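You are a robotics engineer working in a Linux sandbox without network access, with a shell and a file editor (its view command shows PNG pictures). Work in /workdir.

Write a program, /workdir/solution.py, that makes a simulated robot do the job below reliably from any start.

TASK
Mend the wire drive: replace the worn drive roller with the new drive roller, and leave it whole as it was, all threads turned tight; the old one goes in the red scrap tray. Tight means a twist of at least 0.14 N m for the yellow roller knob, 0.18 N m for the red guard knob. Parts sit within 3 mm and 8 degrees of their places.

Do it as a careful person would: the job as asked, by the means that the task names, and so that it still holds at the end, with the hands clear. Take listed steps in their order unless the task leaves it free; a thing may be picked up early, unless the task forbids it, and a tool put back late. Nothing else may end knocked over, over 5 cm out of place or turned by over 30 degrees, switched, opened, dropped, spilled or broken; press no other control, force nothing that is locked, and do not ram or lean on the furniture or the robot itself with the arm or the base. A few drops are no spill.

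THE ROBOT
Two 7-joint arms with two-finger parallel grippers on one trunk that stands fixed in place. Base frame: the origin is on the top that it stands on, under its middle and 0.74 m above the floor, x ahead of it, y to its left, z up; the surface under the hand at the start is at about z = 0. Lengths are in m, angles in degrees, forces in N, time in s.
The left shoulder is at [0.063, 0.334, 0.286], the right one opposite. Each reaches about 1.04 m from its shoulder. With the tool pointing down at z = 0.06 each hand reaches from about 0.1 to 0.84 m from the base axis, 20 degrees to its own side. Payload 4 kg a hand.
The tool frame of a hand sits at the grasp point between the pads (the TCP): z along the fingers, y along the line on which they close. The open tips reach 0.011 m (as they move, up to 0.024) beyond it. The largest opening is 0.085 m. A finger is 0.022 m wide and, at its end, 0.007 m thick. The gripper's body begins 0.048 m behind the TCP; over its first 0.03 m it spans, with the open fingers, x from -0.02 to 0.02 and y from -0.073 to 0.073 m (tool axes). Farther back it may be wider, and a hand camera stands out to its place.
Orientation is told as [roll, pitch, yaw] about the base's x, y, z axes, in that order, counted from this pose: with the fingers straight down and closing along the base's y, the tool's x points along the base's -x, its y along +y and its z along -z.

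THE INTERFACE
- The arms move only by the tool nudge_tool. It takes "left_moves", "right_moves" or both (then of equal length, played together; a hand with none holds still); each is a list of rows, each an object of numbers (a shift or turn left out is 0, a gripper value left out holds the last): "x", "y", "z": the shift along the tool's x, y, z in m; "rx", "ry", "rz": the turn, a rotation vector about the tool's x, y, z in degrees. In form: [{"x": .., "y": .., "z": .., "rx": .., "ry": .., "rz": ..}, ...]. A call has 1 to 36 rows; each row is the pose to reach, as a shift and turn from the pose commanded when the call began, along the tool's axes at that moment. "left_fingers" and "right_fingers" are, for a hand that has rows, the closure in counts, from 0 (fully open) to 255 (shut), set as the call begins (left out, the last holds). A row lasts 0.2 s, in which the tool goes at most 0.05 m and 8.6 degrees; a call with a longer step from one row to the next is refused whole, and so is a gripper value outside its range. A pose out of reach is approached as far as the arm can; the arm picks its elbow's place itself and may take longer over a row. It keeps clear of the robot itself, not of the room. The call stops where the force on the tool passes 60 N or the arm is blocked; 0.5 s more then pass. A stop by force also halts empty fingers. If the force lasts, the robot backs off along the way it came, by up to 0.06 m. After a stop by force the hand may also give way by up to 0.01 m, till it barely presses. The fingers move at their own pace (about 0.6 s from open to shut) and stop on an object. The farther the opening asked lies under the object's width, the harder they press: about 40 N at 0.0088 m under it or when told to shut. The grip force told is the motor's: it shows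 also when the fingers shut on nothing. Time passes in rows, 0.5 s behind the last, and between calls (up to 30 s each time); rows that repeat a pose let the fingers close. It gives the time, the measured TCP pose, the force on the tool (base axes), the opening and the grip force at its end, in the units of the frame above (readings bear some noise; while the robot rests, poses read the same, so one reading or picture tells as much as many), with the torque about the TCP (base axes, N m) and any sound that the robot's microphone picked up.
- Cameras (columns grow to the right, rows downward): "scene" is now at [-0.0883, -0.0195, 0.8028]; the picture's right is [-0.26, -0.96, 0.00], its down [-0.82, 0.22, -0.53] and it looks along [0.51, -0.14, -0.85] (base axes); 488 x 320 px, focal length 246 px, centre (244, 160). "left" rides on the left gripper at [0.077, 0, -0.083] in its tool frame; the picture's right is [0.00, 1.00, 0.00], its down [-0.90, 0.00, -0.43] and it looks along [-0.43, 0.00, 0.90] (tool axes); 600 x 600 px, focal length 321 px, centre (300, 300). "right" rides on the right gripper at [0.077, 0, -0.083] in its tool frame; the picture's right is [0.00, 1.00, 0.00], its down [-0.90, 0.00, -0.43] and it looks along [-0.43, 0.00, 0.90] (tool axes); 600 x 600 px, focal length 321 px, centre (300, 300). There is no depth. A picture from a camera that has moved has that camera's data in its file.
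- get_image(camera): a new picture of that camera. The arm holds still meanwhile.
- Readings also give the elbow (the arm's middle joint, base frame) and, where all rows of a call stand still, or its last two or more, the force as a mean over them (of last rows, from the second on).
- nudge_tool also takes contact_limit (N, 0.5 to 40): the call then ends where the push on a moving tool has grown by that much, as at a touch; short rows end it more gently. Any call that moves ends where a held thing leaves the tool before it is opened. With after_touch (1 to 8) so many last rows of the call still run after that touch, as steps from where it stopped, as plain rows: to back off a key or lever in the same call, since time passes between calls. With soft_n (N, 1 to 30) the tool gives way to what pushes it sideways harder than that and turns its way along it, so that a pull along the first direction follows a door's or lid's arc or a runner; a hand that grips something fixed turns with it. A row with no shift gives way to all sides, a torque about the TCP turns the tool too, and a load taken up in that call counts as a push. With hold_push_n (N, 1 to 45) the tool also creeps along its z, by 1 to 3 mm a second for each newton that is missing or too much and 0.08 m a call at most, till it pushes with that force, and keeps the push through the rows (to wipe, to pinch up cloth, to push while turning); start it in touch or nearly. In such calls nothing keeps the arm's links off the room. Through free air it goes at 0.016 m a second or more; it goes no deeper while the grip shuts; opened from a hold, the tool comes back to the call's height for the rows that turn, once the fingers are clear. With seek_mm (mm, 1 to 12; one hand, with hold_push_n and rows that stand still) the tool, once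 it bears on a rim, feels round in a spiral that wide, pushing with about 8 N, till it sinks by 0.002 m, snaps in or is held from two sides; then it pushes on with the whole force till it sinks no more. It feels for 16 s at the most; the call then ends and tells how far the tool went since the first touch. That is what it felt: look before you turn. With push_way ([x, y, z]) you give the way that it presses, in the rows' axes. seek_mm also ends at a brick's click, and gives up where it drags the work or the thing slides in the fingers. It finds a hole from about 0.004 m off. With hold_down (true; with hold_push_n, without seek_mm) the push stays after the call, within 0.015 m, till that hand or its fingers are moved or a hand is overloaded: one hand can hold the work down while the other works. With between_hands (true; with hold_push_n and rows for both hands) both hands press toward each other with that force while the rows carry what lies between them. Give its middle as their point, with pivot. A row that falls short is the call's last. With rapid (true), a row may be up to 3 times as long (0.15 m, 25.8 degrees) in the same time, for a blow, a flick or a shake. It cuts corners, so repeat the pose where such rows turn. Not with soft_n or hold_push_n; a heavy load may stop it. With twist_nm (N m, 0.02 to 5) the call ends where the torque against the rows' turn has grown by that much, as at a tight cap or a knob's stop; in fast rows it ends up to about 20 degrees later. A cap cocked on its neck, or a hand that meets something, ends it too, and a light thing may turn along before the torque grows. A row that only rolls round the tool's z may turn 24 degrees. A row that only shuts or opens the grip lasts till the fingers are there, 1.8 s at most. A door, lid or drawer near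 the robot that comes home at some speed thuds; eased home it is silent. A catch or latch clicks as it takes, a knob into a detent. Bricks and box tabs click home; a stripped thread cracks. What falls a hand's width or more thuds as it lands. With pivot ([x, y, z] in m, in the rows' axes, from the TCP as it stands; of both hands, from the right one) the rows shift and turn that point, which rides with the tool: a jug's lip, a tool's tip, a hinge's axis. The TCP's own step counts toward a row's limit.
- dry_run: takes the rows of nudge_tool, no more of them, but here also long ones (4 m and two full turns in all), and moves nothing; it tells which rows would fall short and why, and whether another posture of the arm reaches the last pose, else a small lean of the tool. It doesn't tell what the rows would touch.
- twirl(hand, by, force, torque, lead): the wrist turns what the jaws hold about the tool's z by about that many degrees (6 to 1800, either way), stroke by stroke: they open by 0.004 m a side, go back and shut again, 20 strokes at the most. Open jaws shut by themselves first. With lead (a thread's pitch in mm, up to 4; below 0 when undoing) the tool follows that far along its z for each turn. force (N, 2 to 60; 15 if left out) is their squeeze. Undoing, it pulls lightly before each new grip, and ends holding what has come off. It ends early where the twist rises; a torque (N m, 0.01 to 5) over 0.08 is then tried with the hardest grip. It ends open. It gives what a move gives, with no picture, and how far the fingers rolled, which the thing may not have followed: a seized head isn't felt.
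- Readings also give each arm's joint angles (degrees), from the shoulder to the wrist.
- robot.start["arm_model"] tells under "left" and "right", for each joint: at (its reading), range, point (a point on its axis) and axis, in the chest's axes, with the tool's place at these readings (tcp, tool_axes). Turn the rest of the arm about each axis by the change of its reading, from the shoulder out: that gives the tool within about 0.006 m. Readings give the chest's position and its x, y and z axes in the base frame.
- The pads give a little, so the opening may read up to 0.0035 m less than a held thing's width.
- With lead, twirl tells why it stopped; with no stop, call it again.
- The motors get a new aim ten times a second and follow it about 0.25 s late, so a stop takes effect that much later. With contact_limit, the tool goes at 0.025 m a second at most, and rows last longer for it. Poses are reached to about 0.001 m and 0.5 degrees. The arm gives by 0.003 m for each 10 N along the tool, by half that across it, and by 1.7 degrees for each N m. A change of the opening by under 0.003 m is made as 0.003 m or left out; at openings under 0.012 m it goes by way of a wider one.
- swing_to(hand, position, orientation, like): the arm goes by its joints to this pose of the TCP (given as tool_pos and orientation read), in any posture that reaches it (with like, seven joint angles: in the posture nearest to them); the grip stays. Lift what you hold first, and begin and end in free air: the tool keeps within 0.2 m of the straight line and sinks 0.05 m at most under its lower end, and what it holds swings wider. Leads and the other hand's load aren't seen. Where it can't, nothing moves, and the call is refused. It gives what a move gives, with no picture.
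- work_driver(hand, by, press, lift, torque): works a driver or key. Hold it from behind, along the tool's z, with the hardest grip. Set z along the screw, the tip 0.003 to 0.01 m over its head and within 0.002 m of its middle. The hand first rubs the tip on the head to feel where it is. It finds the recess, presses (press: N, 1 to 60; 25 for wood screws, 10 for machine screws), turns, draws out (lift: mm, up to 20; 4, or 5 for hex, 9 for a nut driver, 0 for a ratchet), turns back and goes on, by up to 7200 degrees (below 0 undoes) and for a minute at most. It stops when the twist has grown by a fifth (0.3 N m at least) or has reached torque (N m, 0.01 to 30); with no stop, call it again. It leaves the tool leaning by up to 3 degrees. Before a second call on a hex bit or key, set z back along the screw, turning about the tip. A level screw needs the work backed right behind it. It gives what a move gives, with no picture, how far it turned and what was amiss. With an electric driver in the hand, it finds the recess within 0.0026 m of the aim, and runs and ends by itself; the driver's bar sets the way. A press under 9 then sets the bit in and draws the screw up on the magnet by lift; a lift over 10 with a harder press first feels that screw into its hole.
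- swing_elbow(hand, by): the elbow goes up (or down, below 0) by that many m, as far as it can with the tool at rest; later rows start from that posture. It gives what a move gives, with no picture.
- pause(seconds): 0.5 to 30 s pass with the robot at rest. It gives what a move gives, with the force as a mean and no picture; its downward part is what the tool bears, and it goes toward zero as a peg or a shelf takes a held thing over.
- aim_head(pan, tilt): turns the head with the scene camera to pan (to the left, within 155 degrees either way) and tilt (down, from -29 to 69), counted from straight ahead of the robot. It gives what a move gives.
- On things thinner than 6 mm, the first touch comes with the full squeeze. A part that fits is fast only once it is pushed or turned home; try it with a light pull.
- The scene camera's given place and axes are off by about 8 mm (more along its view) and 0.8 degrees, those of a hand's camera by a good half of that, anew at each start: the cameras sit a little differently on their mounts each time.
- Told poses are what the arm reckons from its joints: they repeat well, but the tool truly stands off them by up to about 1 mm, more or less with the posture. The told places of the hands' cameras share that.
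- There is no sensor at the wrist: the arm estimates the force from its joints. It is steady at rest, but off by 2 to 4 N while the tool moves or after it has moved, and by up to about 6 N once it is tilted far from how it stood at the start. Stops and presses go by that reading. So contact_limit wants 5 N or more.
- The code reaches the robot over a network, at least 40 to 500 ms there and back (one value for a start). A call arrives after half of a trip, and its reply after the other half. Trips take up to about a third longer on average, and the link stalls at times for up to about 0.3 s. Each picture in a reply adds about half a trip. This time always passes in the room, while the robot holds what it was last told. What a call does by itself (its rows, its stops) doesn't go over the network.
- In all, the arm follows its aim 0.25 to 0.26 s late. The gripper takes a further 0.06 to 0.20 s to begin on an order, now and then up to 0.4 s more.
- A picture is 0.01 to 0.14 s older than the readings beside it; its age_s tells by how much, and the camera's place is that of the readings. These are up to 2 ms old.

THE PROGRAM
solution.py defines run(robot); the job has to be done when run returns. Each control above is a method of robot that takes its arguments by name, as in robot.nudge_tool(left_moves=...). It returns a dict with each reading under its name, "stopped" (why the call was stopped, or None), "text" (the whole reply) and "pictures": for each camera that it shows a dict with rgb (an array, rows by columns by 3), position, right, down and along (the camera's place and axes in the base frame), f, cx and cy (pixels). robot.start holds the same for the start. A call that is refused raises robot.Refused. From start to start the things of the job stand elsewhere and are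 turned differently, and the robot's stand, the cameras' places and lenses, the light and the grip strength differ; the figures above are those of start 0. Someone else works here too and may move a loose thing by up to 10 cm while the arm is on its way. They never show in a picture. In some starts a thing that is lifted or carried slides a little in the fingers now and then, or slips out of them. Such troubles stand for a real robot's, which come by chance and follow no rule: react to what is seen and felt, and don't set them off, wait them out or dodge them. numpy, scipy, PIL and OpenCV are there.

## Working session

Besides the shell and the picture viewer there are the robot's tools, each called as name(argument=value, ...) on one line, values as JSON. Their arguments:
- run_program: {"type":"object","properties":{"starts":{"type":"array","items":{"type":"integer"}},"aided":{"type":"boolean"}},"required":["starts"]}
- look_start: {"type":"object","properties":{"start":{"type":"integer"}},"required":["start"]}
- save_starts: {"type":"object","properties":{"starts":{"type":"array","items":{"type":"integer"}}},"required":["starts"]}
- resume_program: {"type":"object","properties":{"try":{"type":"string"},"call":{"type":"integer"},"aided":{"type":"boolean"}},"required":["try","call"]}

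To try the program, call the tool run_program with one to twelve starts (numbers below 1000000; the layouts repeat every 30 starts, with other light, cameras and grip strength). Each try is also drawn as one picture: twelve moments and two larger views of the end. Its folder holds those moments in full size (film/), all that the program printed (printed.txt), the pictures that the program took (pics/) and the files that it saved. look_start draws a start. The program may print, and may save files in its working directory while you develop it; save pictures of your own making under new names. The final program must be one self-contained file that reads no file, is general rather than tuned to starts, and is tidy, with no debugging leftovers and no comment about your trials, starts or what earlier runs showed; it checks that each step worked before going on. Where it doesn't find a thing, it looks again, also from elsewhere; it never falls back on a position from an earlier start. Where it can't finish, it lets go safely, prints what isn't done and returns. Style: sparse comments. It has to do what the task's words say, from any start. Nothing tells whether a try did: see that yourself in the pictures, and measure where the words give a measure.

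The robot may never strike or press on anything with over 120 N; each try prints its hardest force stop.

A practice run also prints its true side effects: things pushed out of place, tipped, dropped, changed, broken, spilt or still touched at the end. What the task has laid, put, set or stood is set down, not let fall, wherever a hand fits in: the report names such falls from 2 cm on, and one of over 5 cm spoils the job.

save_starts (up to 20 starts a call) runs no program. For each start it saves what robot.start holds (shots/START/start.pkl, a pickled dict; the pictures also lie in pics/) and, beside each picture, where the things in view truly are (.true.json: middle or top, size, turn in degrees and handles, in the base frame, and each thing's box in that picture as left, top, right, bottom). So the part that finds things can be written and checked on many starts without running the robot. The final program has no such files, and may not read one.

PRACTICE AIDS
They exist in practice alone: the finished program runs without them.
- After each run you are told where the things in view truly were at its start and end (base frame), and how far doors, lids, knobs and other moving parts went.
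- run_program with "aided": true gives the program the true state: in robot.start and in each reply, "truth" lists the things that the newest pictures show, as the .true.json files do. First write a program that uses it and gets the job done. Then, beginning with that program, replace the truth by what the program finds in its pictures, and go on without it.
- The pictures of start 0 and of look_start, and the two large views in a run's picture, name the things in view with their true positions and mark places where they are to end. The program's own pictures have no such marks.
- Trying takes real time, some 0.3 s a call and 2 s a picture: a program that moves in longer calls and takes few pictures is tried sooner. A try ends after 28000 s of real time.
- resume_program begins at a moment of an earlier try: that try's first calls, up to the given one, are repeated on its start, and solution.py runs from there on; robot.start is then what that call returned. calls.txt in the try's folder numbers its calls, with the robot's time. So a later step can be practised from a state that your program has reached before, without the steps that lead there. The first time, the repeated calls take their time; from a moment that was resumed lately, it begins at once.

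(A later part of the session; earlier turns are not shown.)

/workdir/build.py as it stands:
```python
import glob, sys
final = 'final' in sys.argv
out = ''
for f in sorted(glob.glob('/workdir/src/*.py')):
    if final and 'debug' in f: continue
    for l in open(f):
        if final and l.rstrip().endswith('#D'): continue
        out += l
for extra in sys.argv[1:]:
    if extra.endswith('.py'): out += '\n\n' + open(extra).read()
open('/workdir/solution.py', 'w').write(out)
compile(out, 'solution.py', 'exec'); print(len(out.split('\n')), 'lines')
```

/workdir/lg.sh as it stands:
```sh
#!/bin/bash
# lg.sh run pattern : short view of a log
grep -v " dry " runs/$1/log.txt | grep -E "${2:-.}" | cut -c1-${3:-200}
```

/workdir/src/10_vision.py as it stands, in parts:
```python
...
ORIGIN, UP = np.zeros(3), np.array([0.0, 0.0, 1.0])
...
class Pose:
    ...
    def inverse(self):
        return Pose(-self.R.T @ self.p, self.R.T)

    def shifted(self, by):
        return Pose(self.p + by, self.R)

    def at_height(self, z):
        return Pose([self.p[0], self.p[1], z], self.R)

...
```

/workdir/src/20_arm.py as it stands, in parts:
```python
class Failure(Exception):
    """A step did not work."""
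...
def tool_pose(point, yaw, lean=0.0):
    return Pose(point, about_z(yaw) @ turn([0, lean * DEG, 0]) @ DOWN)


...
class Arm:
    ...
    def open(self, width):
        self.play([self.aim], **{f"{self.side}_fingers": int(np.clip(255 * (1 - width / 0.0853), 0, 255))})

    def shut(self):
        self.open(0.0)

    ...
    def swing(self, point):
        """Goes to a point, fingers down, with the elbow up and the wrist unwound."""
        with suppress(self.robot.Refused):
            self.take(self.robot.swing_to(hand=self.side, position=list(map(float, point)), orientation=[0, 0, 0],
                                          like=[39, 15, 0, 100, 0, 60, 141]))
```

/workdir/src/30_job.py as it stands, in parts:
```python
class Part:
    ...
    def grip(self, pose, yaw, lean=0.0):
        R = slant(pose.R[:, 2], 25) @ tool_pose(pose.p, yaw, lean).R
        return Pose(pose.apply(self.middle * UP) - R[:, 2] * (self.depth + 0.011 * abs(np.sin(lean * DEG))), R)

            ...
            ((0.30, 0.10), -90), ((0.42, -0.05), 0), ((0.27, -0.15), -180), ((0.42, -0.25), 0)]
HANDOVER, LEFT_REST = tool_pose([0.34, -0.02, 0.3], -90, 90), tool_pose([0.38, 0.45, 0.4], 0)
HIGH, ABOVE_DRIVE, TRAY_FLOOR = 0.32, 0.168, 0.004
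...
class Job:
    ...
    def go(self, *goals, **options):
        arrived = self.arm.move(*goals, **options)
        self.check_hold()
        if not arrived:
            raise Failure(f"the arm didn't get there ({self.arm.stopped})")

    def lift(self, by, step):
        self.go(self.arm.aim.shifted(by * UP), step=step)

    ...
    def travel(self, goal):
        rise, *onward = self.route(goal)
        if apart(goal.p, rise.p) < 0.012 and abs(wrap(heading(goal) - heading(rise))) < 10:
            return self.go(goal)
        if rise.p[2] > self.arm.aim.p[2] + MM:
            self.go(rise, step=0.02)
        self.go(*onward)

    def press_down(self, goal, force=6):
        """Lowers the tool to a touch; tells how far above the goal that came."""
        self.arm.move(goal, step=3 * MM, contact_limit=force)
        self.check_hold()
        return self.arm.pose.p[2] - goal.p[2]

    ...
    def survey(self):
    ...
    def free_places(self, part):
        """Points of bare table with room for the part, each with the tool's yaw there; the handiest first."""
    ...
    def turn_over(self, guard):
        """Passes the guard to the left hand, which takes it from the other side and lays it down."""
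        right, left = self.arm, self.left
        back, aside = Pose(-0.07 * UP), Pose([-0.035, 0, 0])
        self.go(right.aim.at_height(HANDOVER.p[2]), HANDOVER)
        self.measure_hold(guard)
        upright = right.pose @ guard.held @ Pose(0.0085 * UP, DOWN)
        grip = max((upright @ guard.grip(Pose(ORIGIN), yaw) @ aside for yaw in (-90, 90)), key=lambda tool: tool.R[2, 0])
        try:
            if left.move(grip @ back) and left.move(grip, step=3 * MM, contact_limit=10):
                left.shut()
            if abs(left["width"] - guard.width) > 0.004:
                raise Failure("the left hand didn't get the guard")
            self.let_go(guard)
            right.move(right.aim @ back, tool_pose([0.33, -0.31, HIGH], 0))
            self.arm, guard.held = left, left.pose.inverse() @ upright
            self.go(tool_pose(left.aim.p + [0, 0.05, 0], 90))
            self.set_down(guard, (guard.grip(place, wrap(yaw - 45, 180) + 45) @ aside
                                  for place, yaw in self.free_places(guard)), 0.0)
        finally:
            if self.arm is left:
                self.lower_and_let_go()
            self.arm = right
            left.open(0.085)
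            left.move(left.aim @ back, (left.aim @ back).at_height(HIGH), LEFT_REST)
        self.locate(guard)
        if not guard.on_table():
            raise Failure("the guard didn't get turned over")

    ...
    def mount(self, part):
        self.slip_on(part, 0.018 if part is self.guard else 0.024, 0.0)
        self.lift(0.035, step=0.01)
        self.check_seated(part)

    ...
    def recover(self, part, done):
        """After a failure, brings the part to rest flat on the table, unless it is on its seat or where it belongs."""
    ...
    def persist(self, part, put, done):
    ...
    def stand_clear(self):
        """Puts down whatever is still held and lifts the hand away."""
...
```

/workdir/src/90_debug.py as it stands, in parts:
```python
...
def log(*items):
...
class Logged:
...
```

run_program(starts=[16], aided=true)

```text
start 16: the program ran to its end; ended at 398 s after 106 calls; force stops 0; side effects: none; picture: runs/022_start16/film.png
truly, at the start (base frame, m): new drive roller middle [0.188, -0.032, 0.006], turned -53.0 degrees; clear roller guard middle [0.275, -0.165, 0.108], turned -90.0 degrees; yellow roller knob middle [0.275, -0.165, 0.097], turned -90.0 degrees; red guard knob middle [0.275, -0.11, 0.122], turned -90.0 degrees; worn drive roller middle [0.275, -0.165, 0.082], turned -90.0 degrees; red scrap tray top [0.25, -0.39, 0.004], turned -90.0 degrees; drive leaflet middle [0.476, -0.167, 0.133], turned -95.0 degrees; red scrap tray middle [0.25, -0.39, 0.015], turned -90.0 degrees; mains rocker middle [0.345, 0.155, 0.017], turned -110.0 degrees; blue pointer knob middle [0.267, 0.155, 0.011], turned -130.0 degrees
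truly, at the end (base frame, m): new drive roller middle [0.188, -0.032, 0.006], turned -53.0 degrees; clear roller guard middle [0.275, -0.165, 0.108], turned -90.0 degrees; yellow roller knob middle [0.275, -0.165, 0.097], turned -90.0 degrees; red guard knob middle [0.285, -0.014, 0.009], turned -2.0 degrees; worn drive roller middle [0.275, -0.165, 0.082], turned -90.0 degrees; red scrap tray top [0.25, -0.39, 0.004], turned -90.0 degrees; drive leaflet middle [0.476, -0.167, 0.133], turned -95.0 degrees; panel leaflet middle [0.529, 0.415, 0.133], turned -90.0 degrees; red scrap tray middle [0.25, -0.39, 0.015], turned -90.0 degrees; blue pointer knob middle [0.267, 0.155, 0.011], turned -130.0 degrees; mains rocker middle [0.345, 0.155, 0.017], turned -110.0 degrees; red cable socket middle [0.19, 0.155, 0.017], turned -90.0 degrees
expected: the guard isn't seen on the table
```

```bash
cd /workdir && ./lg.sh 022_start16 "." 200 | awk '$1>322' | cut -c1-230 | head -48
```

```text
  323.0     r [0.2455, -0.1641, 0.2797] [-0.3, 0.0, -0.1] F [0.0, 0.5, 0.6] Tz -0.02 w 0.066 J (35 -6 -6 117 0 69 139) 
  326.7     r [0.2731, -0.1651, 0.1603] [-0.1, 0.2, -90.0] F [0.4, -0.1, -0.7] Tz 0.26 w 0.066 J (37 8 0 130 0 42 53) 
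  326.7   pic 18 (new:[188,-32,6],-53,0 cle:[275,-165,108],-90,0 yel:[275,-165,97],-90,0 red:[285,-14,9],-2,0 wor:[275,-165,82],-90,0)
  326.7 rise the guard [0.1892 0.1477 0.7274] -0.103 0.913
  330.6     r [0.2738, -0.165, 0.1247] [-0.1, 0.2, -90.0] F [-0.8, -0.5, 1.4] Tz 0.14 w 0.066 J (37 13 0 133 0 34 53) 
  332.6     r [0.2738, -0.165, 0.1249] [-0.1, 0.3, -90.0] F [-1.0, -0.5, 1.3] Tz 0.14 w 0.054 J (37 13 0 133 0 34 53) 
  332.6   pic 19 (new:[188,-32,6],-53,0 cle:[275,-165,108],-90,0 yel:[275,-165,97],-90,0 red:[285,-14,9],-2,0 wor:[275,-165,82],-90,0)
  332.6 hold the guard [-0.41 -0.08 22.9 ] 90.081 0.806
  335.6     r [0.2743, -0.1655, 0.1569] [0.0, 0.3, -90.0] F [-1.6, -0.2, -1.5] Tz -0.22 w 0.054 J (37 8 0 130 0 41 53) 
  337.2     r [0.2739, -0.1659, 0.168] [-0.1, 0.3, -90.0] F [0.0, -1.1, -0.9] Tz -0.17 w 0.054 J (36 7 0 129 0 44 53) 
  341.5     r [0.2353, 0.0813, 0.0509] [-0.3, 0.1, 0.1] F [-0.7, -1.7, 0.6] Tz 0.05 w 0.054 J (54 41 -19 105 20 38 95) 
  341.5   pic 20 (new:[188,-32,6],-53,0 cle:[237,82,34],0,1 yel:[275,-165,97],-90,0 red:[285,-14,9],-2,0 wor:[275,-165,82],-90,0)
  341.5 hold the guard [-0.64 -0.25 22.9 ] 90.023 0.949
  345.4     r [0.2365, 0.082, 0.023] [0.0, 0.2, 0.1] F [-1.1, -1.2, 0.6] Tz -0.03 w 0.054 J (55 44 -17 105 20 34 96) stopped in row 13 (right hand): the force on the tool changed by as much as was ask
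  346.9     r [0.2363, 0.0819, 0.023] [0.0, 0.2, 0.1] F [-1.1, -0.6, 1.0] Tz 0.02 w 0.054 J (55 44 -17 105 20 34 96) 
  348.1     r [0.2363, 0.0819, 0.0229] [0.0, 0.2, 0.1] F [-0.7, -1.5, 1.0] Tz 0.02 w 0.0652 J (55 44 -17 106 20 34 95) 
  349.8     r [0.2359, 0.0816, 0.0681] [0.1, 0.2, 0.1] F [-0.5, -0.9, -0.8] Tz 0.0 w 0.0652 J (54 39 -20 104 18 40 97) 
  349.8   pic 21 (new:[188,-32,6],-53,0 cle:[238,83,6],0,0 yel:[275,-165,97],-90,0 red:[285,-14,9],-2,0 wor:[275,-165,82],-90,0)
  349.8 spot the Guard ((0.940 [ 0.2381  0.0829 -0.    ] -89.898) (0.470 [ 0.2382  0.0318 -0.    ] -89.890))
  349.8 ===== flip
  351.9     r [0.2358, 0.0816, 0.0678] [0.0, 0.2, 0.1] F [-0.6, -1.2, -0.8] Tz 0.0 w 0.072 J (54 39 -20 104 18 40 97) 
  354.1     r [0.2365, 0.0818, 0.1632] [0.1, 0.2, 0.1] F [-0.7, -1.3, -0.8] Tz 0.12 w 0.072 J (50 30 -24 98 14 55 100) 
  354.1   pic 22 (new:[188,-32,6],-53,0 cle:[238,83,6],0,0 yel:[275,-165,97],-90,0 red:[285,-14,9],-2,0 wor:[275,-165,82],-90,0)
  354.1 spot the Guard ((0.990 [ 0.2379  0.0829 -0.    ] -89.892))
  356.8     r [0.2366, 0.0819, 0.063] [0.0, 0.2, 0.1] F [-1.6, -0.7, 1.2] Tz -0.04 w 0.072 J (54 39 -19 104 18 40 97) 
  356.8   pic 23 (new:[188,-32,6],-53,0 cle:[171,59,6],0,0 yel:[275,-165,97],-90,0 red:[285,-14,9],-2,0 wor:[275,-165,82],-90,0)
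  356.8 spot the Guard ((0.660 [ 0.1713  0.0591 -0.    ] -90.127) (0.660 [ 0.1713  0.0591 -0.    ] -90.128))
  356.8 ===== flip back
  358.6     r [0.2367, 0.0819, 0.0631] [0.0, 0.2, 0.1] F [-1.5, -0.8, 1.2] Tz -0.04 w 0.072 J (54 39 -19 104 18 40 97) 
  360.7     r [0.2361, 0.0816, 0.1633] [-0.1, -0.2, 0.2] F [-1.7, 0.4, -0.6] Tz -0.09 w 0.072 J (51 30 -23 98 14 55 100) 
  360.7   pic 24 (new:[188,-32,6],-53,0 cle:[171,59,6],0,0 yel:[275,-165,97],-90,0 red:[285,-14,9],-2,0 wor:[275,-165,82],-90,0)
  360.7 spot the Guard ((0.950 [ 0.1712  0.0589 -0.    ] -90.041))
  360.7 pick the guard None
  363.2     r [0.2363, 0.0817, 0.168] [-0.1, -0.3, 0.2] F [-2.3, -0.8, -1.1] Tz -0.15 w 0.072 J (51 29 -24 98 14 56 100) 
  365.0     r [0.1695, 0.0576, 0.1632] [0.2, 0.0, 0.2] F [-0.3, -0.6, 0.8] Tz -0.08 w 0.072 J (55 25 -26 107 13 51 93) 
  365.0   pic 25 (new:[188,-32,6],-53,0 cle:[171,59,6],0,0 yel:[275,-165,97],-90,0 red:[285,-14,9],-2,0 wor:[275,-165,82],-90,0)
  365.0 spot the Guard ((0.990 [ 0.1712  0.0589 -0.    ] -90.108) (0.500 [ 0.1711  0.0078 -0.    ] -90.067))
  367.6     r [0.1698, 0.057, 0.0629] [0.1, 0.1, -0.3] F [-1.2, -1.4, 2.9] Tz 0.06 w 0.072 J (60 35 -19 113 19 34 87) 
  367.6   pic 26 (new:[188,-32,6],-53,0 cle:[171,59,6],0,0 yel:[275,-165,97],-90,0 red:[285,-14,9],-2,0 wor:[275,-165,82],-90,0)
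  367.6 spot the Guard ((0.950 [ 0.1714  0.0589 -0.    ] -90.112) (0.490 [ 0.1715  0.11   -0.    ] -90.097))
  369.6     r [0.1704, 0.058, 0.0629] [0.1, 0.1, -0.3] F [-0.8, -0.8, 2.1] Tz -0.02 w 0.072 J (60 35 -19 113 19 35 87) 
  369.6   pic 27 (new:[188,-32,6],-53,0 cle:[171,59,6],0,0 yel:[275,-165,97],-90,0 red:[285,-14,9],-2,0 wor:[275,-165,82],-90,0)
  369.6 spot the Guard ((0.950 [ 0.1714  0.0589 -0.    ] -90.128) (0.480 [ 0.1713  0.0078 -0.    ] -90.176))
  369.6 pick the guard ([171.37  58.93  23.  ] -0.128 0.000 0.022)
  374.2     r [0.1697, 0.0582, 0.0228] [0.1, 0.1, -0.3] F [-0.8, -0.4, 2.9] Tz 0.1 w 0.072 J (62 40 -16 114 22 28 85) 
  376.0     r [0.1702, 0.0581, 0.0231] [0.0, 0.0, 0.0] F [-2.3, 1.0, 0.3] Tz 0.1 w 0.054 J (62 40 -16 114 22 28 85) 
  376.0   pic 28 (new:[188,-32,6],-53,0 cle:[171,59,6],0,0 yel:[275,-165,97],-90,0 red:[285,-14,9],-2,0 wor:[275,-165,82],-90,0)
  376.0 hold the guard [-0.32 -0.19 23.1 ] 90.181 0.963
```

```bash
cd /workdir && cat > x_flip.py <<'E'
def run(robot):
    robot = Logged(robot); job = Job(robot); job.survey()
    red, yellow, guard, worn, new = job.parts
    job.persist(red, job.park, Part.on_table)
    def flip(part):
        log("===== flip")
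        try: job.turn_over(guard)
        except Failure as f: print("first flip:", f)
    job.persist(guard, flip, lambda p: False)
    log("===== flip back")
    try:
        job.recover(guard, Part.seated)
        job.persist(guard, job.mount, Part.seated)
    except Failure as f:
        print("GAVE UP", f)
    job.stand_clear()
E
python build.py x_flip.py
```

```text
1255 lines
```

run_program(starts=[16], aided=true)

```text
start 16: the program ran to its end; ended at 538 s after 148 calls; force stops 0; side effects: none; picture: runs/023_start16/film.png
truly, at the start (base frame, m): new drive roller middle [0.188, -0.032, 0.006], turned -53.0 degrees; clear roller guard middle [0.275, -0.165, 0.108], turned -90.0 degrees; yellow roller knob middle [0.275, -0.165, 0.097], turned -90.0 degrees; red guard knob middle [0.275, -0.11, 0.122], turned -90.0 degrees; worn drive roller middle [0.275, -0.165, 0.082], turned -90.0 degrees; red scrap tray top [0.25, -0.39, 0.004], turned -90.0 degrees; drive leaflet middle [0.476, -0.167, 0.133], turned -95.0 degrees; red scrap tray middle [0.25, -0.39, 0.015], turned -90.0 degrees; mains rocker middle [0.345, 0.155, 0.017], turned -110.0 degrees; blue pointer knob middle [0.267, 0.155, 0.011], turned -130.0 degrees
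truly, at the end (base frame, m): new drive roller middle [0.188, -0.032, 0.006], turned -53.0 degrees; clear roller guard middle [0.342, 0.032, 0.006], turned 91.0 degrees; yellow roller knob middle [0.275, -0.165, 0.097], turned -90.0 degrees; red guard knob middle [0.285, -0.002, 0.009], turned -2.0 degrees; worn drive roller middle [0.275, -0.165, 0.082], turned -90.0 degrees; red scrap tray top [0.25, -0.39, 0.004], turned -90.0 degrees; drive leaflet middle [0.476, -0.167, 0.133], turned -95.0 degrees; red scrap tray middle [0.25, -0.39, 0.015], turned -90.0 degrees; panel leaflet middle [0.529, 0.415, 0.133], turned -90.0 degrees
  417.5 located the guard [238.98  81.9    4.82] 89.868 1.656 False
first flip: the guard didn't get turned over
  443.4 located the guard [238.91  81.9    4.49] 89.878 1.042 False
GAVE UP there is no place for the guard
```

```bash
cd /workdir && awk '/===== flip/{f=1} f' runs/023_start16/log.txt | grep -v " pic " | cut -c1-250 | head -50
```

```text
  335.6 ===== flip
  342.6     r [0.3379, -0.0207, 0.2997] [2.5, 90.0, -87.4] F [-3.5, -2.4, -1.4] Tz -0.48 w 0.054 J (-47 90 -90 137 34 0 55) 
  342.6 hold the guard [ 1.06 -0.24 22.8 ] 89.982 0.839
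  348.1     l [0.345, 0.1353, 0.2833] [0.0, 78.3, 78.3] F [1.1, 0.7, 0.0] Tz -0.14 w 0.0852 J (-56 54 -62 121 -38 56 130) 
  349.7     l [0.3389, 0.0877, 0.2662] [-23.1, 89.5, 66.7] F [1.7, 1.6, 0.1] Tz -0.15 w 0.0852 J (-57 75 -68 135 -55 28 153) 
  354.5     l [0.3392, 0.0292, 0.2655] [-12.4, 90.0, 77.6] F [1.8, 1.3, 0.8] Tz -0.16 w 0.0852 J (-49 92 -83 137 -58 4 154) 
  356.3     l [0.3388, 0.0182, 0.2657] [-18.9, 90.0, 71.1] F [1.8, 1.7, -0.3] Tz -0.23 w 0.0852 J (-46 95 -86 137 -58 -1 154) 
  358.3     l [0.3391, 0.0181, 0.2656] [-19.7, 90.0, 70.3] F [1.2, 2.9, -0.3] Tz -0.45 w 0.054 J (-46 95 -86 137 -58 -1 154) 
  359.6     r [0.3381, -0.0209, 0.2995] [8.4, 90.0, -81.5] F [-1.7, -2.4, -2.3] Tz -0.38 w 0.0652 J (-47 90 -90 137 34 0 55) 
  364.4     r [0.3305, -0.2538, 0.315] [0.2, 23.4, -23.3] F [-2.3, -0.3, -0.3] Tz -0.01 w 0.0652 J (-40 61 -114 95 32 106 83) 
  366.6     r [0.3281, -0.3109, 0.3206] [0.2, -0.1, -0.1] F [0.1, 1.0, 1.1] Tz -0.15 w 0.0652 J (-56 49 -123 108 40 101 111) 
  370.2     l [0.3388, 0.0678, 0.2656] [-0.3, -0.2, 90.3] F [0.7, -1.3, -1.0] Tz -0.08 w 0.054 J (13 17 -39 99 12 68 35) 
  370.2 dry [0.273  0.0821 0.0237] 0.170 every row is in reach
  374.9     l [0.2727, 0.0825, 0.0521] [0.1, -0.1, 0.0] F [0.8, -1.1, 0.1] Tz -0.01 w 0.054 J (20 37 -40 127 47 32 84) 
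  377.8     l [0.273, 0.0821, 0.0285] [0.2, -0.1, -0.1] F [1.0, -1.1, 0.8] Tz 0.07 w 0.054 J (24 39 -35 128 52 28 79) stopped in row 10 (left hand): the force on the tool changed by as much as was asked; the commanded pose now lies on the row's line,
  379.3     l [0.2731, 0.0821, 0.0285] [0.2, -0.1, -0.1] F [1.4, -1.4, -0.3] Tz 0.07 w 0.054 J (24 39 -35 128 52 28 79) 
  380.5     l [0.2731, 0.0821, 0.0285] [0.2, -0.1, -0.1] F [1.2, -1.4, 0.3] Tz 0.08 w 0.0648 J (24 39 -35 128 52 28 79) 
  382.5     l [0.2731, 0.083, 0.0735] [0.1, -0.1, -0.1] F [0.7, -0.4, 0.7] Tz -0.15 w 0.0648 J (17 34 -44 126 43 36 87) 
  383.9     l [0.2729, 0.0831, 0.0733] [0.2, -0.1, -0.1] F [0.6, -0.4, 0.8] Tz -0.15 w 0.0848 J (17 34 -44 126 43 36 87) 
  390.1     l [0.3572, 0.3723, 0.3818] [-0.1, 0.1, 0.2] F [0.6, -0.4, -0.6] Tz -0.01 w 0.0848 J (72 -11 68 96 10 88 175) 
  391.8     l [0.3797, 0.4503, 0.3988] [-0.1, 0.1, 0.2] F [0.9, -0.8, 0.2] Tz -0.07 w 0.0848 J (89 -22 83 87 22 95 175) 
  393.0     r [0.3281, -0.3107, 0.3206] [0.2, 0.0, -0.2] F [0.0, 0.8, 1.4] Tz -0.13 w 0.0652 J (-56 49 -123 108 40 101 111) 
  394.3     r [0.3281, -0.3107, 0.3206] [0.2, 0.0, -0.2] F [0.0, 1.0, 1.3] Tz -0.13 w 0.0652 J (-56 49 -123 108 40 101 111) 
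  400.6     r [0.2452, -0.1646, 0.2799] [-0.2, 0.1, 0.2] F [-0.5, -1.0, 1.0] Tz 0.03 w 0.0652 J (39 -6 -3 117 0 69 139) 
  401.9     r [0.2452, -0.1645, 0.2798] [-0.2, 0.1, 0.2] F [-0.5, -1.1, 1.1] Tz 0.03 w 0.0852 J (39 -6 -3 117 0 69 139) 
  406.8     r [0.2385, 0.0393, 0.2235] [-0.2, 0.0, -148.6] F [0.7, -2.0, 1.4] Tz 0.01 w 0.0852 J (63 19 -1 100 0 61 -33) 
  408.8     r [0.2376, 0.081, 0.2099] [-0.1, 0.0, -179.9] F [-1.3, -0.7, 1.1] Tz -0.05 w 0.0852 J (70 24 5 95 -2 61 -64) 
  413.1     r [0.2369, 0.0813, 0.2107] [0.2, 0.1, -90.1] F [-1.9, -1.3, 0.2] Tz 0.02 w 0.0852 J (55 25 -17 94 8 62 16) 
  417.5     r [0.2362, 0.0808, 0.2098] [0.0, -0.2, 0.2] F [0.2, -0.1, 0.2] Tz -0.25 w 0.0852 J (41 29 -38 94 20 64 95) 
  417.5 resting ((0.890 [238.98  81.9    4.82] 90 2) (0.890 [238.98  81.9    4.82] 90 2) (0.890 [238.97  81.9    4.82] 90 2))
  417.5 located the guard [238.98  81.9    4.82] 89.868 1.656 False
  417.5 ===== flip back
  422.3     r [0.2362, 0.0808, 0.2099] [0.0, -0.2, 0.2] F [0.2, 0.0, 0.1] Tz -0.25 w 0.0852 J (41 29 -38 94 20 64 95) 
  423.8     r [0.2366, 0.0809, 0.2609] [0.1, -0.2, 0.2] F [-1.1, -1.1, -0.2] Tz -0.09 w 0.0852 J (40 26 -40 88 17 72 98) 
  426.8     r [0.2454, -0.1644, 0.2805] [0.1, 0.0, 0.2] F [-1.1, 0.3, 0.0] Tz 0.15 w 0.0852 J (38 -6 -3 117 0 69 139) 
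  427.9     r [0.2455, -0.1642, 0.2804] [0.1, 0.0, 0.2] F [-1.2, 0.2, 0.0] Tz 0.16 w 0.0852 J (38 -6 -3 117 0 69 139) 
  432.7     r [0.2393, 0.038, 0.2213] [0.4, -0.2, -148.7] F [-0.2, -1.3, -0.1] Tz 0.03 w 0.0848 J (63 19 -2 100 1 61 -34) 
  434.7     r [0.2378, 0.0809, 0.2097] [0.0, -0.2, -180.0] F [-1.6, -1.6, -0.2] Tz -0.16 w 0.0852 J (69 24 4 95 -2 62 -64) 
  439.0     r [0.2381, 0.0809, 0.2094] [0.2, 0.1, -89.9] F [0.6, 0.4, -0.1] Tz 0.06 w 0.0852 J (54 25 -17 94 8 62 16) 
  443.4     r [0.2373, 0.0806, 0.2101] [0.3, 0.0, 0.1] F [0.3, 0.6, 1.0] Tz 0.19 w 0.0852 J (41 29 -39 94 20 64 96) 
  443.4 resting ((0.880 [238.91  81.9    4.49] 90 1) (0.880 [238.91  81.9    4.49] 90 1) (0.880 [238.91  81.9    4.49] -90 1))
  443.4 located the guard [238.91  81.9    4.49] 89.878 1.042 False
  448.6     r [0.2373, 0.0806, 0.2102] [0.3, 0.0, 0.1] F [0.4, 0.5, 1.0] Tz 0.19 w 0.068 J (41 29 -39 94 20 64 95) 
  448.6 dry [0.2393 0.0817 0.0275] -0.122 every row is in reach
  450.4     r [0.2373, 0.0807, 0.1675] [0.5, 1.1, 0.0] F [0.6, -0.2, 0.0] Tz 0.05 w 0.068 J (41 33 -38 98 22 57 94) 
  452.4     r [0.238, 0.0806, 0.0674] [0.5, 1.0, 0.0] F [-1.8, -0.5, 0.4] Tz 0.03 w 0.068 J (46 41 -30 104 28 42 89) 
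  453.6     r [0.2377, 0.0801, 0.0675] [0.5, 1.0, 0.0] F [-1.7, 0.3, 1.4] Tz 0.03 w 0.068 J (46 41 -30 104 28 42 89) 
  453.6 pick the guard ([239.27  81.7   27.49] -0.122 1.042 0.038)
  457.4     r [0.2381, 0.0805, 0.0272] [0.5, 1.0, 0.0] F [0.0, -1.3, 0.4] Tz 0.08 w 0.068 J (48 45 -27 105 31 37 87) 
  459.4     r [0.238, 0.0808, 0.0272] [0.2, 0.7, -0.3] F [-0.1, -0.3, 1.2] Tz -0.01 w 0.054 J (48 45 -27 105 31 37 86) 
```

```bash
cd /workdir && awk '$1>459' runs/023_start16/log.txt | grep -v " pic " | cut -c1-330 | awk '!/ dry /|| n++<3' | head -24
```

```text
  459.4     r [0.238, 0.0808, 0.0272] [0.2, 0.7, -0.3] F [-0.1, -0.3, 1.2] Tz -0.01 w 0.054 J (48 45 -27 105 31 37 86) 
  459.4 hold the guard [ 0.02  0.02 22.71] 89.837 0.765
  459.4 slid the guard [ 0.   -0.22 23.65] 0.427 0.960
  462.3     r [0.2376, 0.0803, 0.0575] [0.2, 0.7, -0.3] F [-0.7, -0.8, -0.7] Tz -0.12 w 0.054 J (47 42 -30 104 29 41 88) 
  467.1     r [0.286, 0.0318, 0.3002] [0.2, 43.5, -43.4] F [-1.9, -0.6, -0.5] Tz 0.03 w 0.054 J (2 28 -41 95 -27 70 107) 
  471.7     r [0.3386, -0.0219, 0.3001] [-138.7, 90.0, 131.5] F [-2.0, -1.8, -2.8] Tz -0.52 w 0.054 J (-47 90 -90 137 -30 0 120) 
  471.7 hold the guard [-0.2  -0.29 23.65] 89.902 0.847
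  477.3     l [0.3448, 0.1347, 0.2814] [0.4, 78.9, 78.4] F [1.4, 1.0, -0.3] Tz -0.14 w 0.0848 J (120 -55 116 124 -35 55 129) 
  478.9     l [0.3403, 0.0868, 0.264] [172.4, 89.3, -97.4] F [2.6, 0.7, 0.1] Tz -0.37 w 0.0848 J (119 -78 111 138 -52 27 153) 
  483.7     l [0.3399, 0.0282, 0.2646] [175.5, 89.3, -94.5] F [1.4, 0.2, 0.7] Tz 0.0 w 0.0848 J (128 -94 97 140 -53 3 151) 
  485.6     l [0.3405, 0.0173, 0.2649] [-161.5, 89.0, -71.3] F [1.9, 0.6, 0.9] Tz -0.15 w 0.0848 J (130 -97 95 140 -53 -1 151) 
  487.5     l [0.3397, 0.0173, 0.2649] [-165.1, 88.9, -75.0] F [1.7, 1.5, 0.7] Tz -0.69 w 0.054 J (130 -97 95 140 -53 -1 151) 
  488.7     r [0.3389, -0.0218, 0.2999] [-127.1, 90.0, 143.1] F [0.6, -2.0, -1.2] Tz -0.01 w 0.0648 J (-47 90 -90 137 -30 0 120) 
  493.5     r [0.3315, -0.2536, 0.315] [-0.2, 23.4, -23.3] F [-1.3, 0.8, -0.2] Tz -0.08 w 0.0648 J (-47 37 -87 95 16 94 114) 
  495.7     r [0.3274, -0.3106, 0.3199] [-0.1, -0.1, 0.0] F [-0.4, 0.5, 1.0] Tz 0.19 w 0.0648 J (-70 34 -114 108 31 88 131) 
  499.5     l [0.3404, 0.0671, 0.2657] [-0.2, 0.0, 90.1] F [0.6, -0.9, -0.5] Tz 0.07 w 0.054 J (175 -20 120 101 18 69 30) 
  499.5 dry [0.273  0.0821 0.0242] 0.170 left hand would fall short: row 6, 7 (row 6: joint 1 at its end (1 is at the shoulder); short by 0.011 m and 0.0 degrees; another posture of the arm reaches the last pose)
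  499.5 dry [0.237  0.0821 0.0242] 0.170 left hand would fall short: row 6, 7 (row 6: joint 1 at its end (1 is at the shoulder); short by 0.048 m and 0.0 degrees; another posture of the arm reaches the last pose)
  499.5 dry [0.201  0.0941 0.0242] 0.170 left hand would fall short: row 6, 7 (row 6: joint 1 at its end (1 is at the shoulder); short by 0.053 m and 0.0 degrees; another posture of the arm reaches the last pose)
  507.7     l [0.3397, 0.0673, 0.2047] [-0.1, 0.1, 90.1] F [1.0, -0.6, 0.9] Tz 0.06 w 0.054 J (174 -30 113 108 31 63 17) 
  512.6     l [0.3404, 0.0675, 0.1454] [-0.1, -0.1, 90.0] F [0.1, -1.5, 0.9] Tz 0.14 w 0.054 J (175 -40 111 114 44 59 4) 
  517.4     l [0.3402, 0.0673, 0.0861] [-0.1, -0.1, 90.1] F [-0.2, -0.1, 0.7] Tz 0.06 w 0.054 J (175 -56 104 118 63 64 -13) 
  522.3     l [0.3405, 0.0688, 0.0265] [-0.1, -0.1, 90.0] F [2.0, -0.7, 1.4] Tz 0.02 w 0.054 J (175 -78 94 120 81 80 -24) 
  525.2     l [0.3413, 0.067, 0.0243] [0.1, 0.1, 90.5] F [0.5, -1.6, -0.1] Tz -0.01 w 0.054 J (175 -80 92 120 82 83 -25) stopped in row 3 (left hand): the force on the tool changed by as much as was asked; the commanded pose now lies on the row's line, as far along as the tool got
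```

View /workdir/runs/023_start16/film.png

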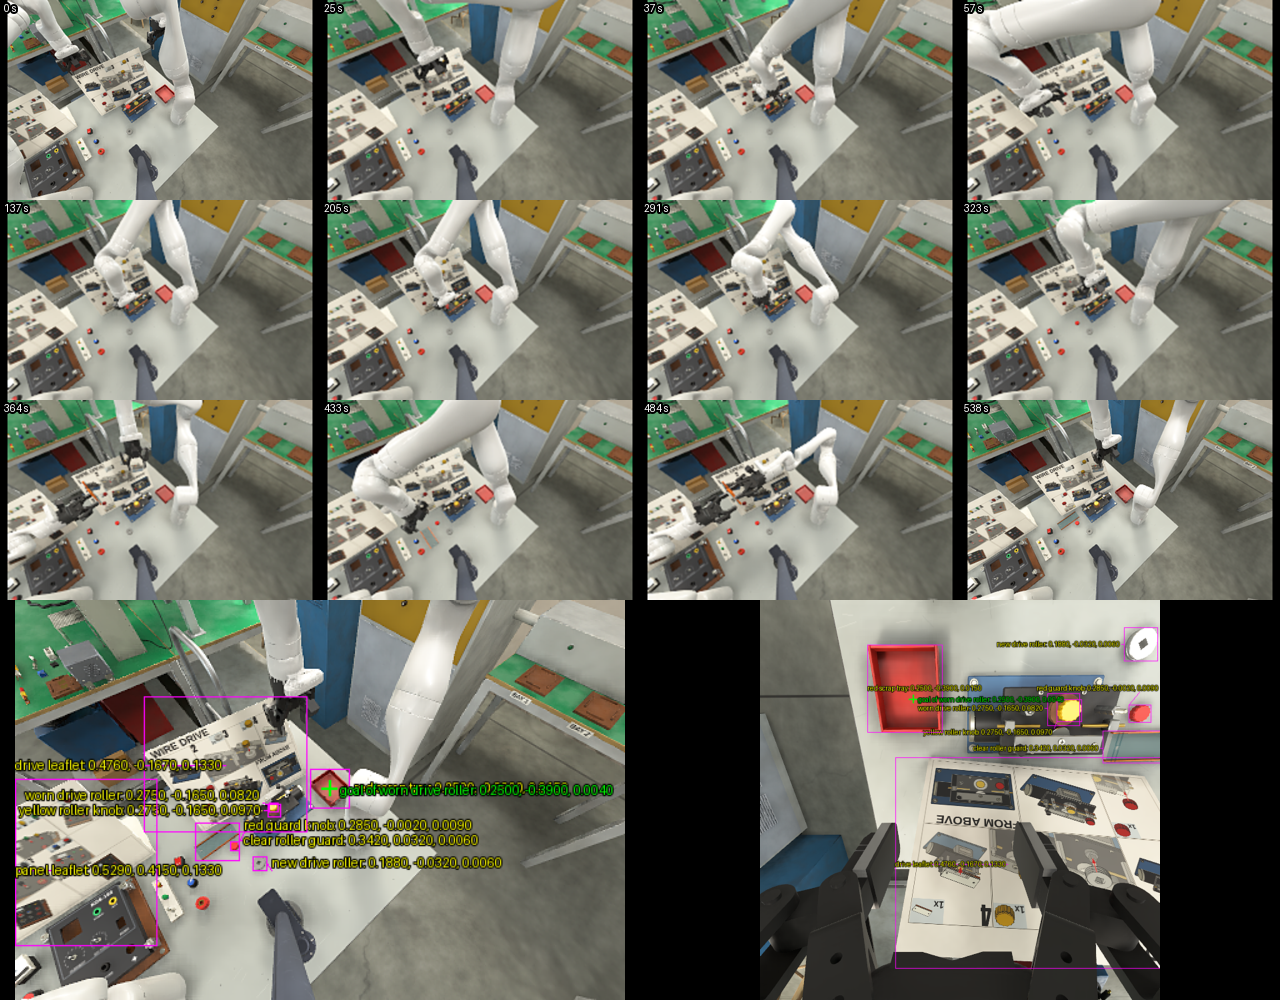

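```bash
cd /workdir && python - <<'E'
p='src/30_job.py'; s=open(p).read()
def rep(a,b):
    global s
    assert s.count(a)==1,a
    s=s.replace(a,b)
rep('''        self.go(right.aim.at_height(HANDOVER.p[2]), HANDOVER)
''','''        left.swing([0.34, 0.3, 0.4])
        self.go(right.aim.at_height(HANDOVER.p[2]), HANDOVER)
''')
rep('''            self.go(tool_pose(left.aim.p + [0, 0.05, 0], 90))
''','''            self.go(tool_pose([0.3, 0.05, HIGH], 45))
            left.swing([0.3, 0.05, HIGH])
''')
rep("tool_pose([0.34, -0.02, 0.3], -90, 90)","tool_pose([0.35, -0.02, 0.33], -90, 90)")
open(p,'w').write(s)
E
python build.py x_flip.py
```

```text
1257 lines
```

run_program(starts=[16,12], aided=true)

```text
start 16: the program ran to its end; ended at 600 s after 174 calls; force stops 0; side effects: none; picture: runs/024_start16/film.png
truly, at the start (base frame, m): new drive roller middle [0.188, -0.032, 0.006], turned -53.0 degrees; clear roller guard middle [0.275, -0.165, 0.108], turned -90.0 degrees; yellow roller knob middle [0.275, -0.165, 0.097], turned -90.0 degrees; red guard knob middle [0.275, -0.11, 0.122], turned -90.0 degrees; worn drive roller middle [0.275, -0.165, 0.082], turned -90.0 degrees; red scrap tray top [0.25, -0.39, 0.004], turned -90.0 degrees; drive leaflet middle [0.476, -0.167, 0.133], turned -95.0 degrees; red scrap tray middle [0.25, -0.39, 0.015], turned -90.0 degrees; mains rocker middle [0.345, 0.155, 0.017], turned -110.0 degrees; blue pointer knob middle [0.267, 0.155, 0.011], turned -130.0 degrees
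truly, at the end (base frame, m): new drive roller middle [0.188, -0.032, 0.006], turned -53.0 degrees; clear roller guard middle [0.275, -0.165, 0.108], turned -90.0 degrees; yellow roller knob middle [0.275, -0.165, 0.097], turned -90.0 degrees; red guard knob middle [0.285, -0.015, 0.009], turned -1.0 degrees; worn drive roller middle [0.275, -0.165, 0.082], turned -90.0 degrees; red scrap tray top [0.25, -0.39, 0.004], turned -90.0 degrees; drive leaflet middle [0.476, -0.167, 0.133], turned -95.0 degrees; panel leaflet middle [0.529, 0.415, 0.133], turned -90.0 degrees; red scrap tray middle [0.25, -0.39, 0.015], turned -90.0 degrees; blue pointer knob middle [0.267, 0.155, 0.011], turned -130.0 degrees; mains rocker middle [0.345, 0.155, 0.017], turned -110.0 degrees; red cable socket middle [0.19, 0.155, 0.017], turned -90.0 degrees
  416.5 located the guard [238.64  69.45   4.52] 89.778 1.808 False
first flip: the guard didn't get turned over
  443.3 located the guard [238.59  69.49   4.61] 89.726 1.674 False
  554.4 located the guard [238.35  69.36   0.  ] 89.684 0.000 False

start 12: the program ran to its end; ended at 536 s after 171 calls; force stops 0; side effects: none; picture: runs/024_start12/film.png
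truly, at the start (base frame, m): new drive roller middle [0.389, -0.001, 0.006], turned 106.0 degrees; clear roller guard middle [0.375, -0.115, 0.108], turned -90.0 degrees; yellow roller knob middle [0.375, -0.115, 0.097], turned -90.0 degrees; red guard knob middle [0.375, -0.06, 0.122], turned -90.0 degrees; worn drive roller middle [0.375, -0.115, 0.082], turned -90.0 degrees; red scrap tray top [0.35, -0.34, 0.004], turned -90.0 degrees; red scrap tray middle [0.35, -0.34, 0.015], turned -90.0 degrees; mains rocker middle [0.445, 0.205, 0.017], turned -110.0 degrees; drive leaflet middle [0.614, -0.203, 0.133], turned -91.0 degrees; blue pointer knob middle [0.367, 0.205, 0.011], turned -130.0 degrees; yellow lamp lens middle [0.42, 0.28, 0.019], turned -90.0 degrees; red cable socket middle [0.29, 0.205, 0.017], turned -90.0 degrees; green lamp lens middle [0.375, 0.28, 0.019], turned -90.0 degrees
truly, at the end (base frame, m): new drive roller middle [0.389, -0.001, 0.006], turned 106.0 degrees; clear roller guard middle [0.375, -0.115, 0.108], turned -90.0 degrees; yellow roller knob middle [0.375, -0.115, 0.097], turned -90.0 degrees; red guard knob middle [0.264, -0.062, 0.009], turned -2.0 degrees; worn drive roller middle [0.375, -0.115, 0.082], turned -90.0 degrees; red scrap tray top [0.35, -0.34, 0.004], turned -90.0 degrees; drive leaflet middle [0.614, -0.203, 0.133], turned -91.0 degrees; red scrap tray middle [0.35, -0.34, 0.015], turned -90.0 degrees; panel leaflet middle [0.629, 0.465, 0.133], turned -90.0 degrees; green lamp lens middle [0.375, 0.28, 0.019], turned -90.0 degrees; panel fuse middle [0.33, 0.28, 0.023], turned 180.0 degrees; yellow lamp lens middle [0.42, 0.28, 0.019], turned -90.0 degrees; blue pointer knob middle [0.367, 0.205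, 0.011], turned -130.0 degrees; mains rocker middle [0.445, 0.205, 0.017], turned -110.0 degrees; red cable socket middle [0.29, 0.205, 0.017], turned -90.0 degrees
  382.2 located the guard [224.82  46.62   2.91] 90.478 1.101 False
first flip: the guard didn't get turned over
  401.4 located the guard [224.57  46.37   3.45] 90.519 1.349 False
  502.9 located the guard [223.1   45.91   0.  ] 90.948 0.000 False
```

```bash
cd /workdir && awk '/===== flip/{f=1} f' runs/024_start12/log.txt | grep -E "^ *[0-9.]+ +l |dry|FAIL" | cut -c1-150 | head -18
```

```text
  306.1     l [0.3395, 0.3003, 0.3998] [0.0, -0.2, 0.1] F [1.2, -2.1, -1.7] Tz -0.02 w 0.0853 J (34 -6 24 95 2 91 171) 
  315.5     l [0.3477, 0.1156, 0.3095] [1.3, 78.3, 79.9] F [4.7, 0.1, 1.7] Tz -0.68 w 0.0853 J (1 31 20 123 -65 100 159) 
  317.1     l [0.3493, 0.0885, 0.2957] [112.0, 90.0, -157.7] F [4.4, 0.6, 0.1] Tz -0.52 w 0.0853 J (-12 40 2 136 -77 92 176) 
  321.7     l [0.3499, 0.0302, 0.2953] [179.6, 90.0, -90.3] F [3.8, 1.0, -0.3] Tz -0.5 w 0.0853 J (-26 46 -33 136 -87 68 176) 
  323.4     l [0.3502, 0.0189, 0.2958] [-169.4, 90.0, -79.1] F [3.4, 1.2, -0.1] Tz -0.57 w 0.0853 J (-44 70 -70 135 -87 28 176) 
  325.1     l [0.3507, 0.019, 0.2956] [155.1, 90.0, -114.7] F [5.6, 1.1, 0.2] Tz 0.11 w 0.054 J (-44 70 -70 135 -86 28 176) 
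  338.3     l [0.2998, 0.05, 0.32] [0.3, -0.1, 44.8] F [0.3, -2.5, -1.3] Tz 0.04 w 0.054 J (10 14 -50 93 11 78 74) 
  341.9     l [0.3001, 0.0503, 0.3201] [0.1, 0.0, 0.2] F [-0.6, -0.5, -1.4] Tz 0.0 w 0.054 J (45 9 -5 94 1 77 130) 
  341.9 dry [0.261  0.0461 0.0236] 0.222 every row is in reach
  344.8     l [0.2602, 0.0454, 0.0513] [0.1, 0.1, 0.1] F [1.0, -1.1, -0.1] Tz 0.08 w 0.054 J (51 31 -5 124 6 25 119) 
  347.5     l [0.2609, 0.0452, 0.0284] [0.0, 0.2, 0.1] F [0.5, -2.2, -0.1] Tz 0.01 w 0.054 J (51 35 -5 125 7 21 119) stopped in row 10 (left hand): th
  348.7     l [0.2611, 0.0451, 0.0283] [0.0, 0.2, 0.1] F [0.2, -1.8, 0.5] Tz 0.01 w 0.054 J (51 35 -5 125 7 21 119) 
  349.8     l [0.261, 0.0453, 0.0286] [-0.1, 0.0, 0.1] F [0.3, -1.4, -0.1] Tz 0.01 w 0.0648 J (51 35 -4 125 7 21 118) 
  351.4     l [0.2614, 0.0458, 0.0737] [-0.1, 0.0, 0.1] F [-0.3, -0.2, -0.3] Tz -0.08 w 0.0648 J (49 28 -7 123 6 29 119) 
  352.6     l [0.2609, 0.0461, 0.0733] [-0.1, 0.0, 0.1] F [-0.1, -0.1, -0.5] Tz -0.06 w 0.0848 J (50 28 -7 123 6 29 119) 
  357.6     l [0.3479, 0.342, 0.3792] [-0.1, 0.0, 0.0] F [-1.0, -2.7, 0.0] Tz -0.01 w 0.0848 J (54 -8 50 98 6 87 175) 
  359.3     l [0.3799, 0.4502, 0.3988] [-0.1, 0.0, 0.1] F [-1.1, -2.0, -1.1] Tz 0.01 w 0.0848 J (91 -25 80 87 25 97 171) 
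  405.6 dry [0.2245 0.0458 0.0264] 0.519 every row is in reach
```

```bash
cd /workdir && cat > x_seat.py <<'E'
_log = log
def log(*items):
    if items[0] in ("FAILURE",):
        items = (items[0].lower() + ":",) + items[1:]
    _log(*items)

def run(robot):
    robot = Logged(robot); job = Job(robot); job.survey()
    red, yellow, guard, worn, new = job.parts
    def cycles(part, count):
        place = None
        for k in range(count):
            log("===== cycle", part.name, k)
            try:
                tool = part.grip(part.seat, job.drive.yaw - 90 * (part is guard))
                job.arm.open(part.width + 0.012)
                job.travel(tool.shifted(0.01 * UP) if k else tool.shifted(0.035 * UP))
                job.press_down(tool, 8); job.arm.shut(); part.held = job.arm.pose.inverse() @ part.seat; part.pinch = job.arm["width"]
                job.lift(0.032, step=0.005)
                place = place or (part.grip(*next(job.free_places(part))) if part is guard or k % 2 else tool_pose(job.tray.p + [0.05, 0, .14], 0))
                job.travel(place.shifted(0.028 * UP))
                place = place if part is guard else None
                job.mount(part)
            except Failure as f:
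                log("SLIP", f)
                def fail_first(part, _take=job.take):
                    del job.take
                    raise Failure("slipped")
                job.take = fail_first
                try:
                    job.persist(part, job.mount, Part.seated)
                except Failure as f:
                    print("GAVE UP", part.name, k, f); log("GAVE UP", f); job.stand_clear(); return part.pose.p[2] < 0.05
        job.persist(part, job.park, Part.on_table)
        return True
    job.persist(red, job.park, Part.on_table)
    if cycles(guard, 12):
        job.persist(yellow, job.park, Part.on_table)
        cycles(worn, 36)
    job.stand_clear()
E
python build.py x_seat.py
```

```text
1281 lines
```

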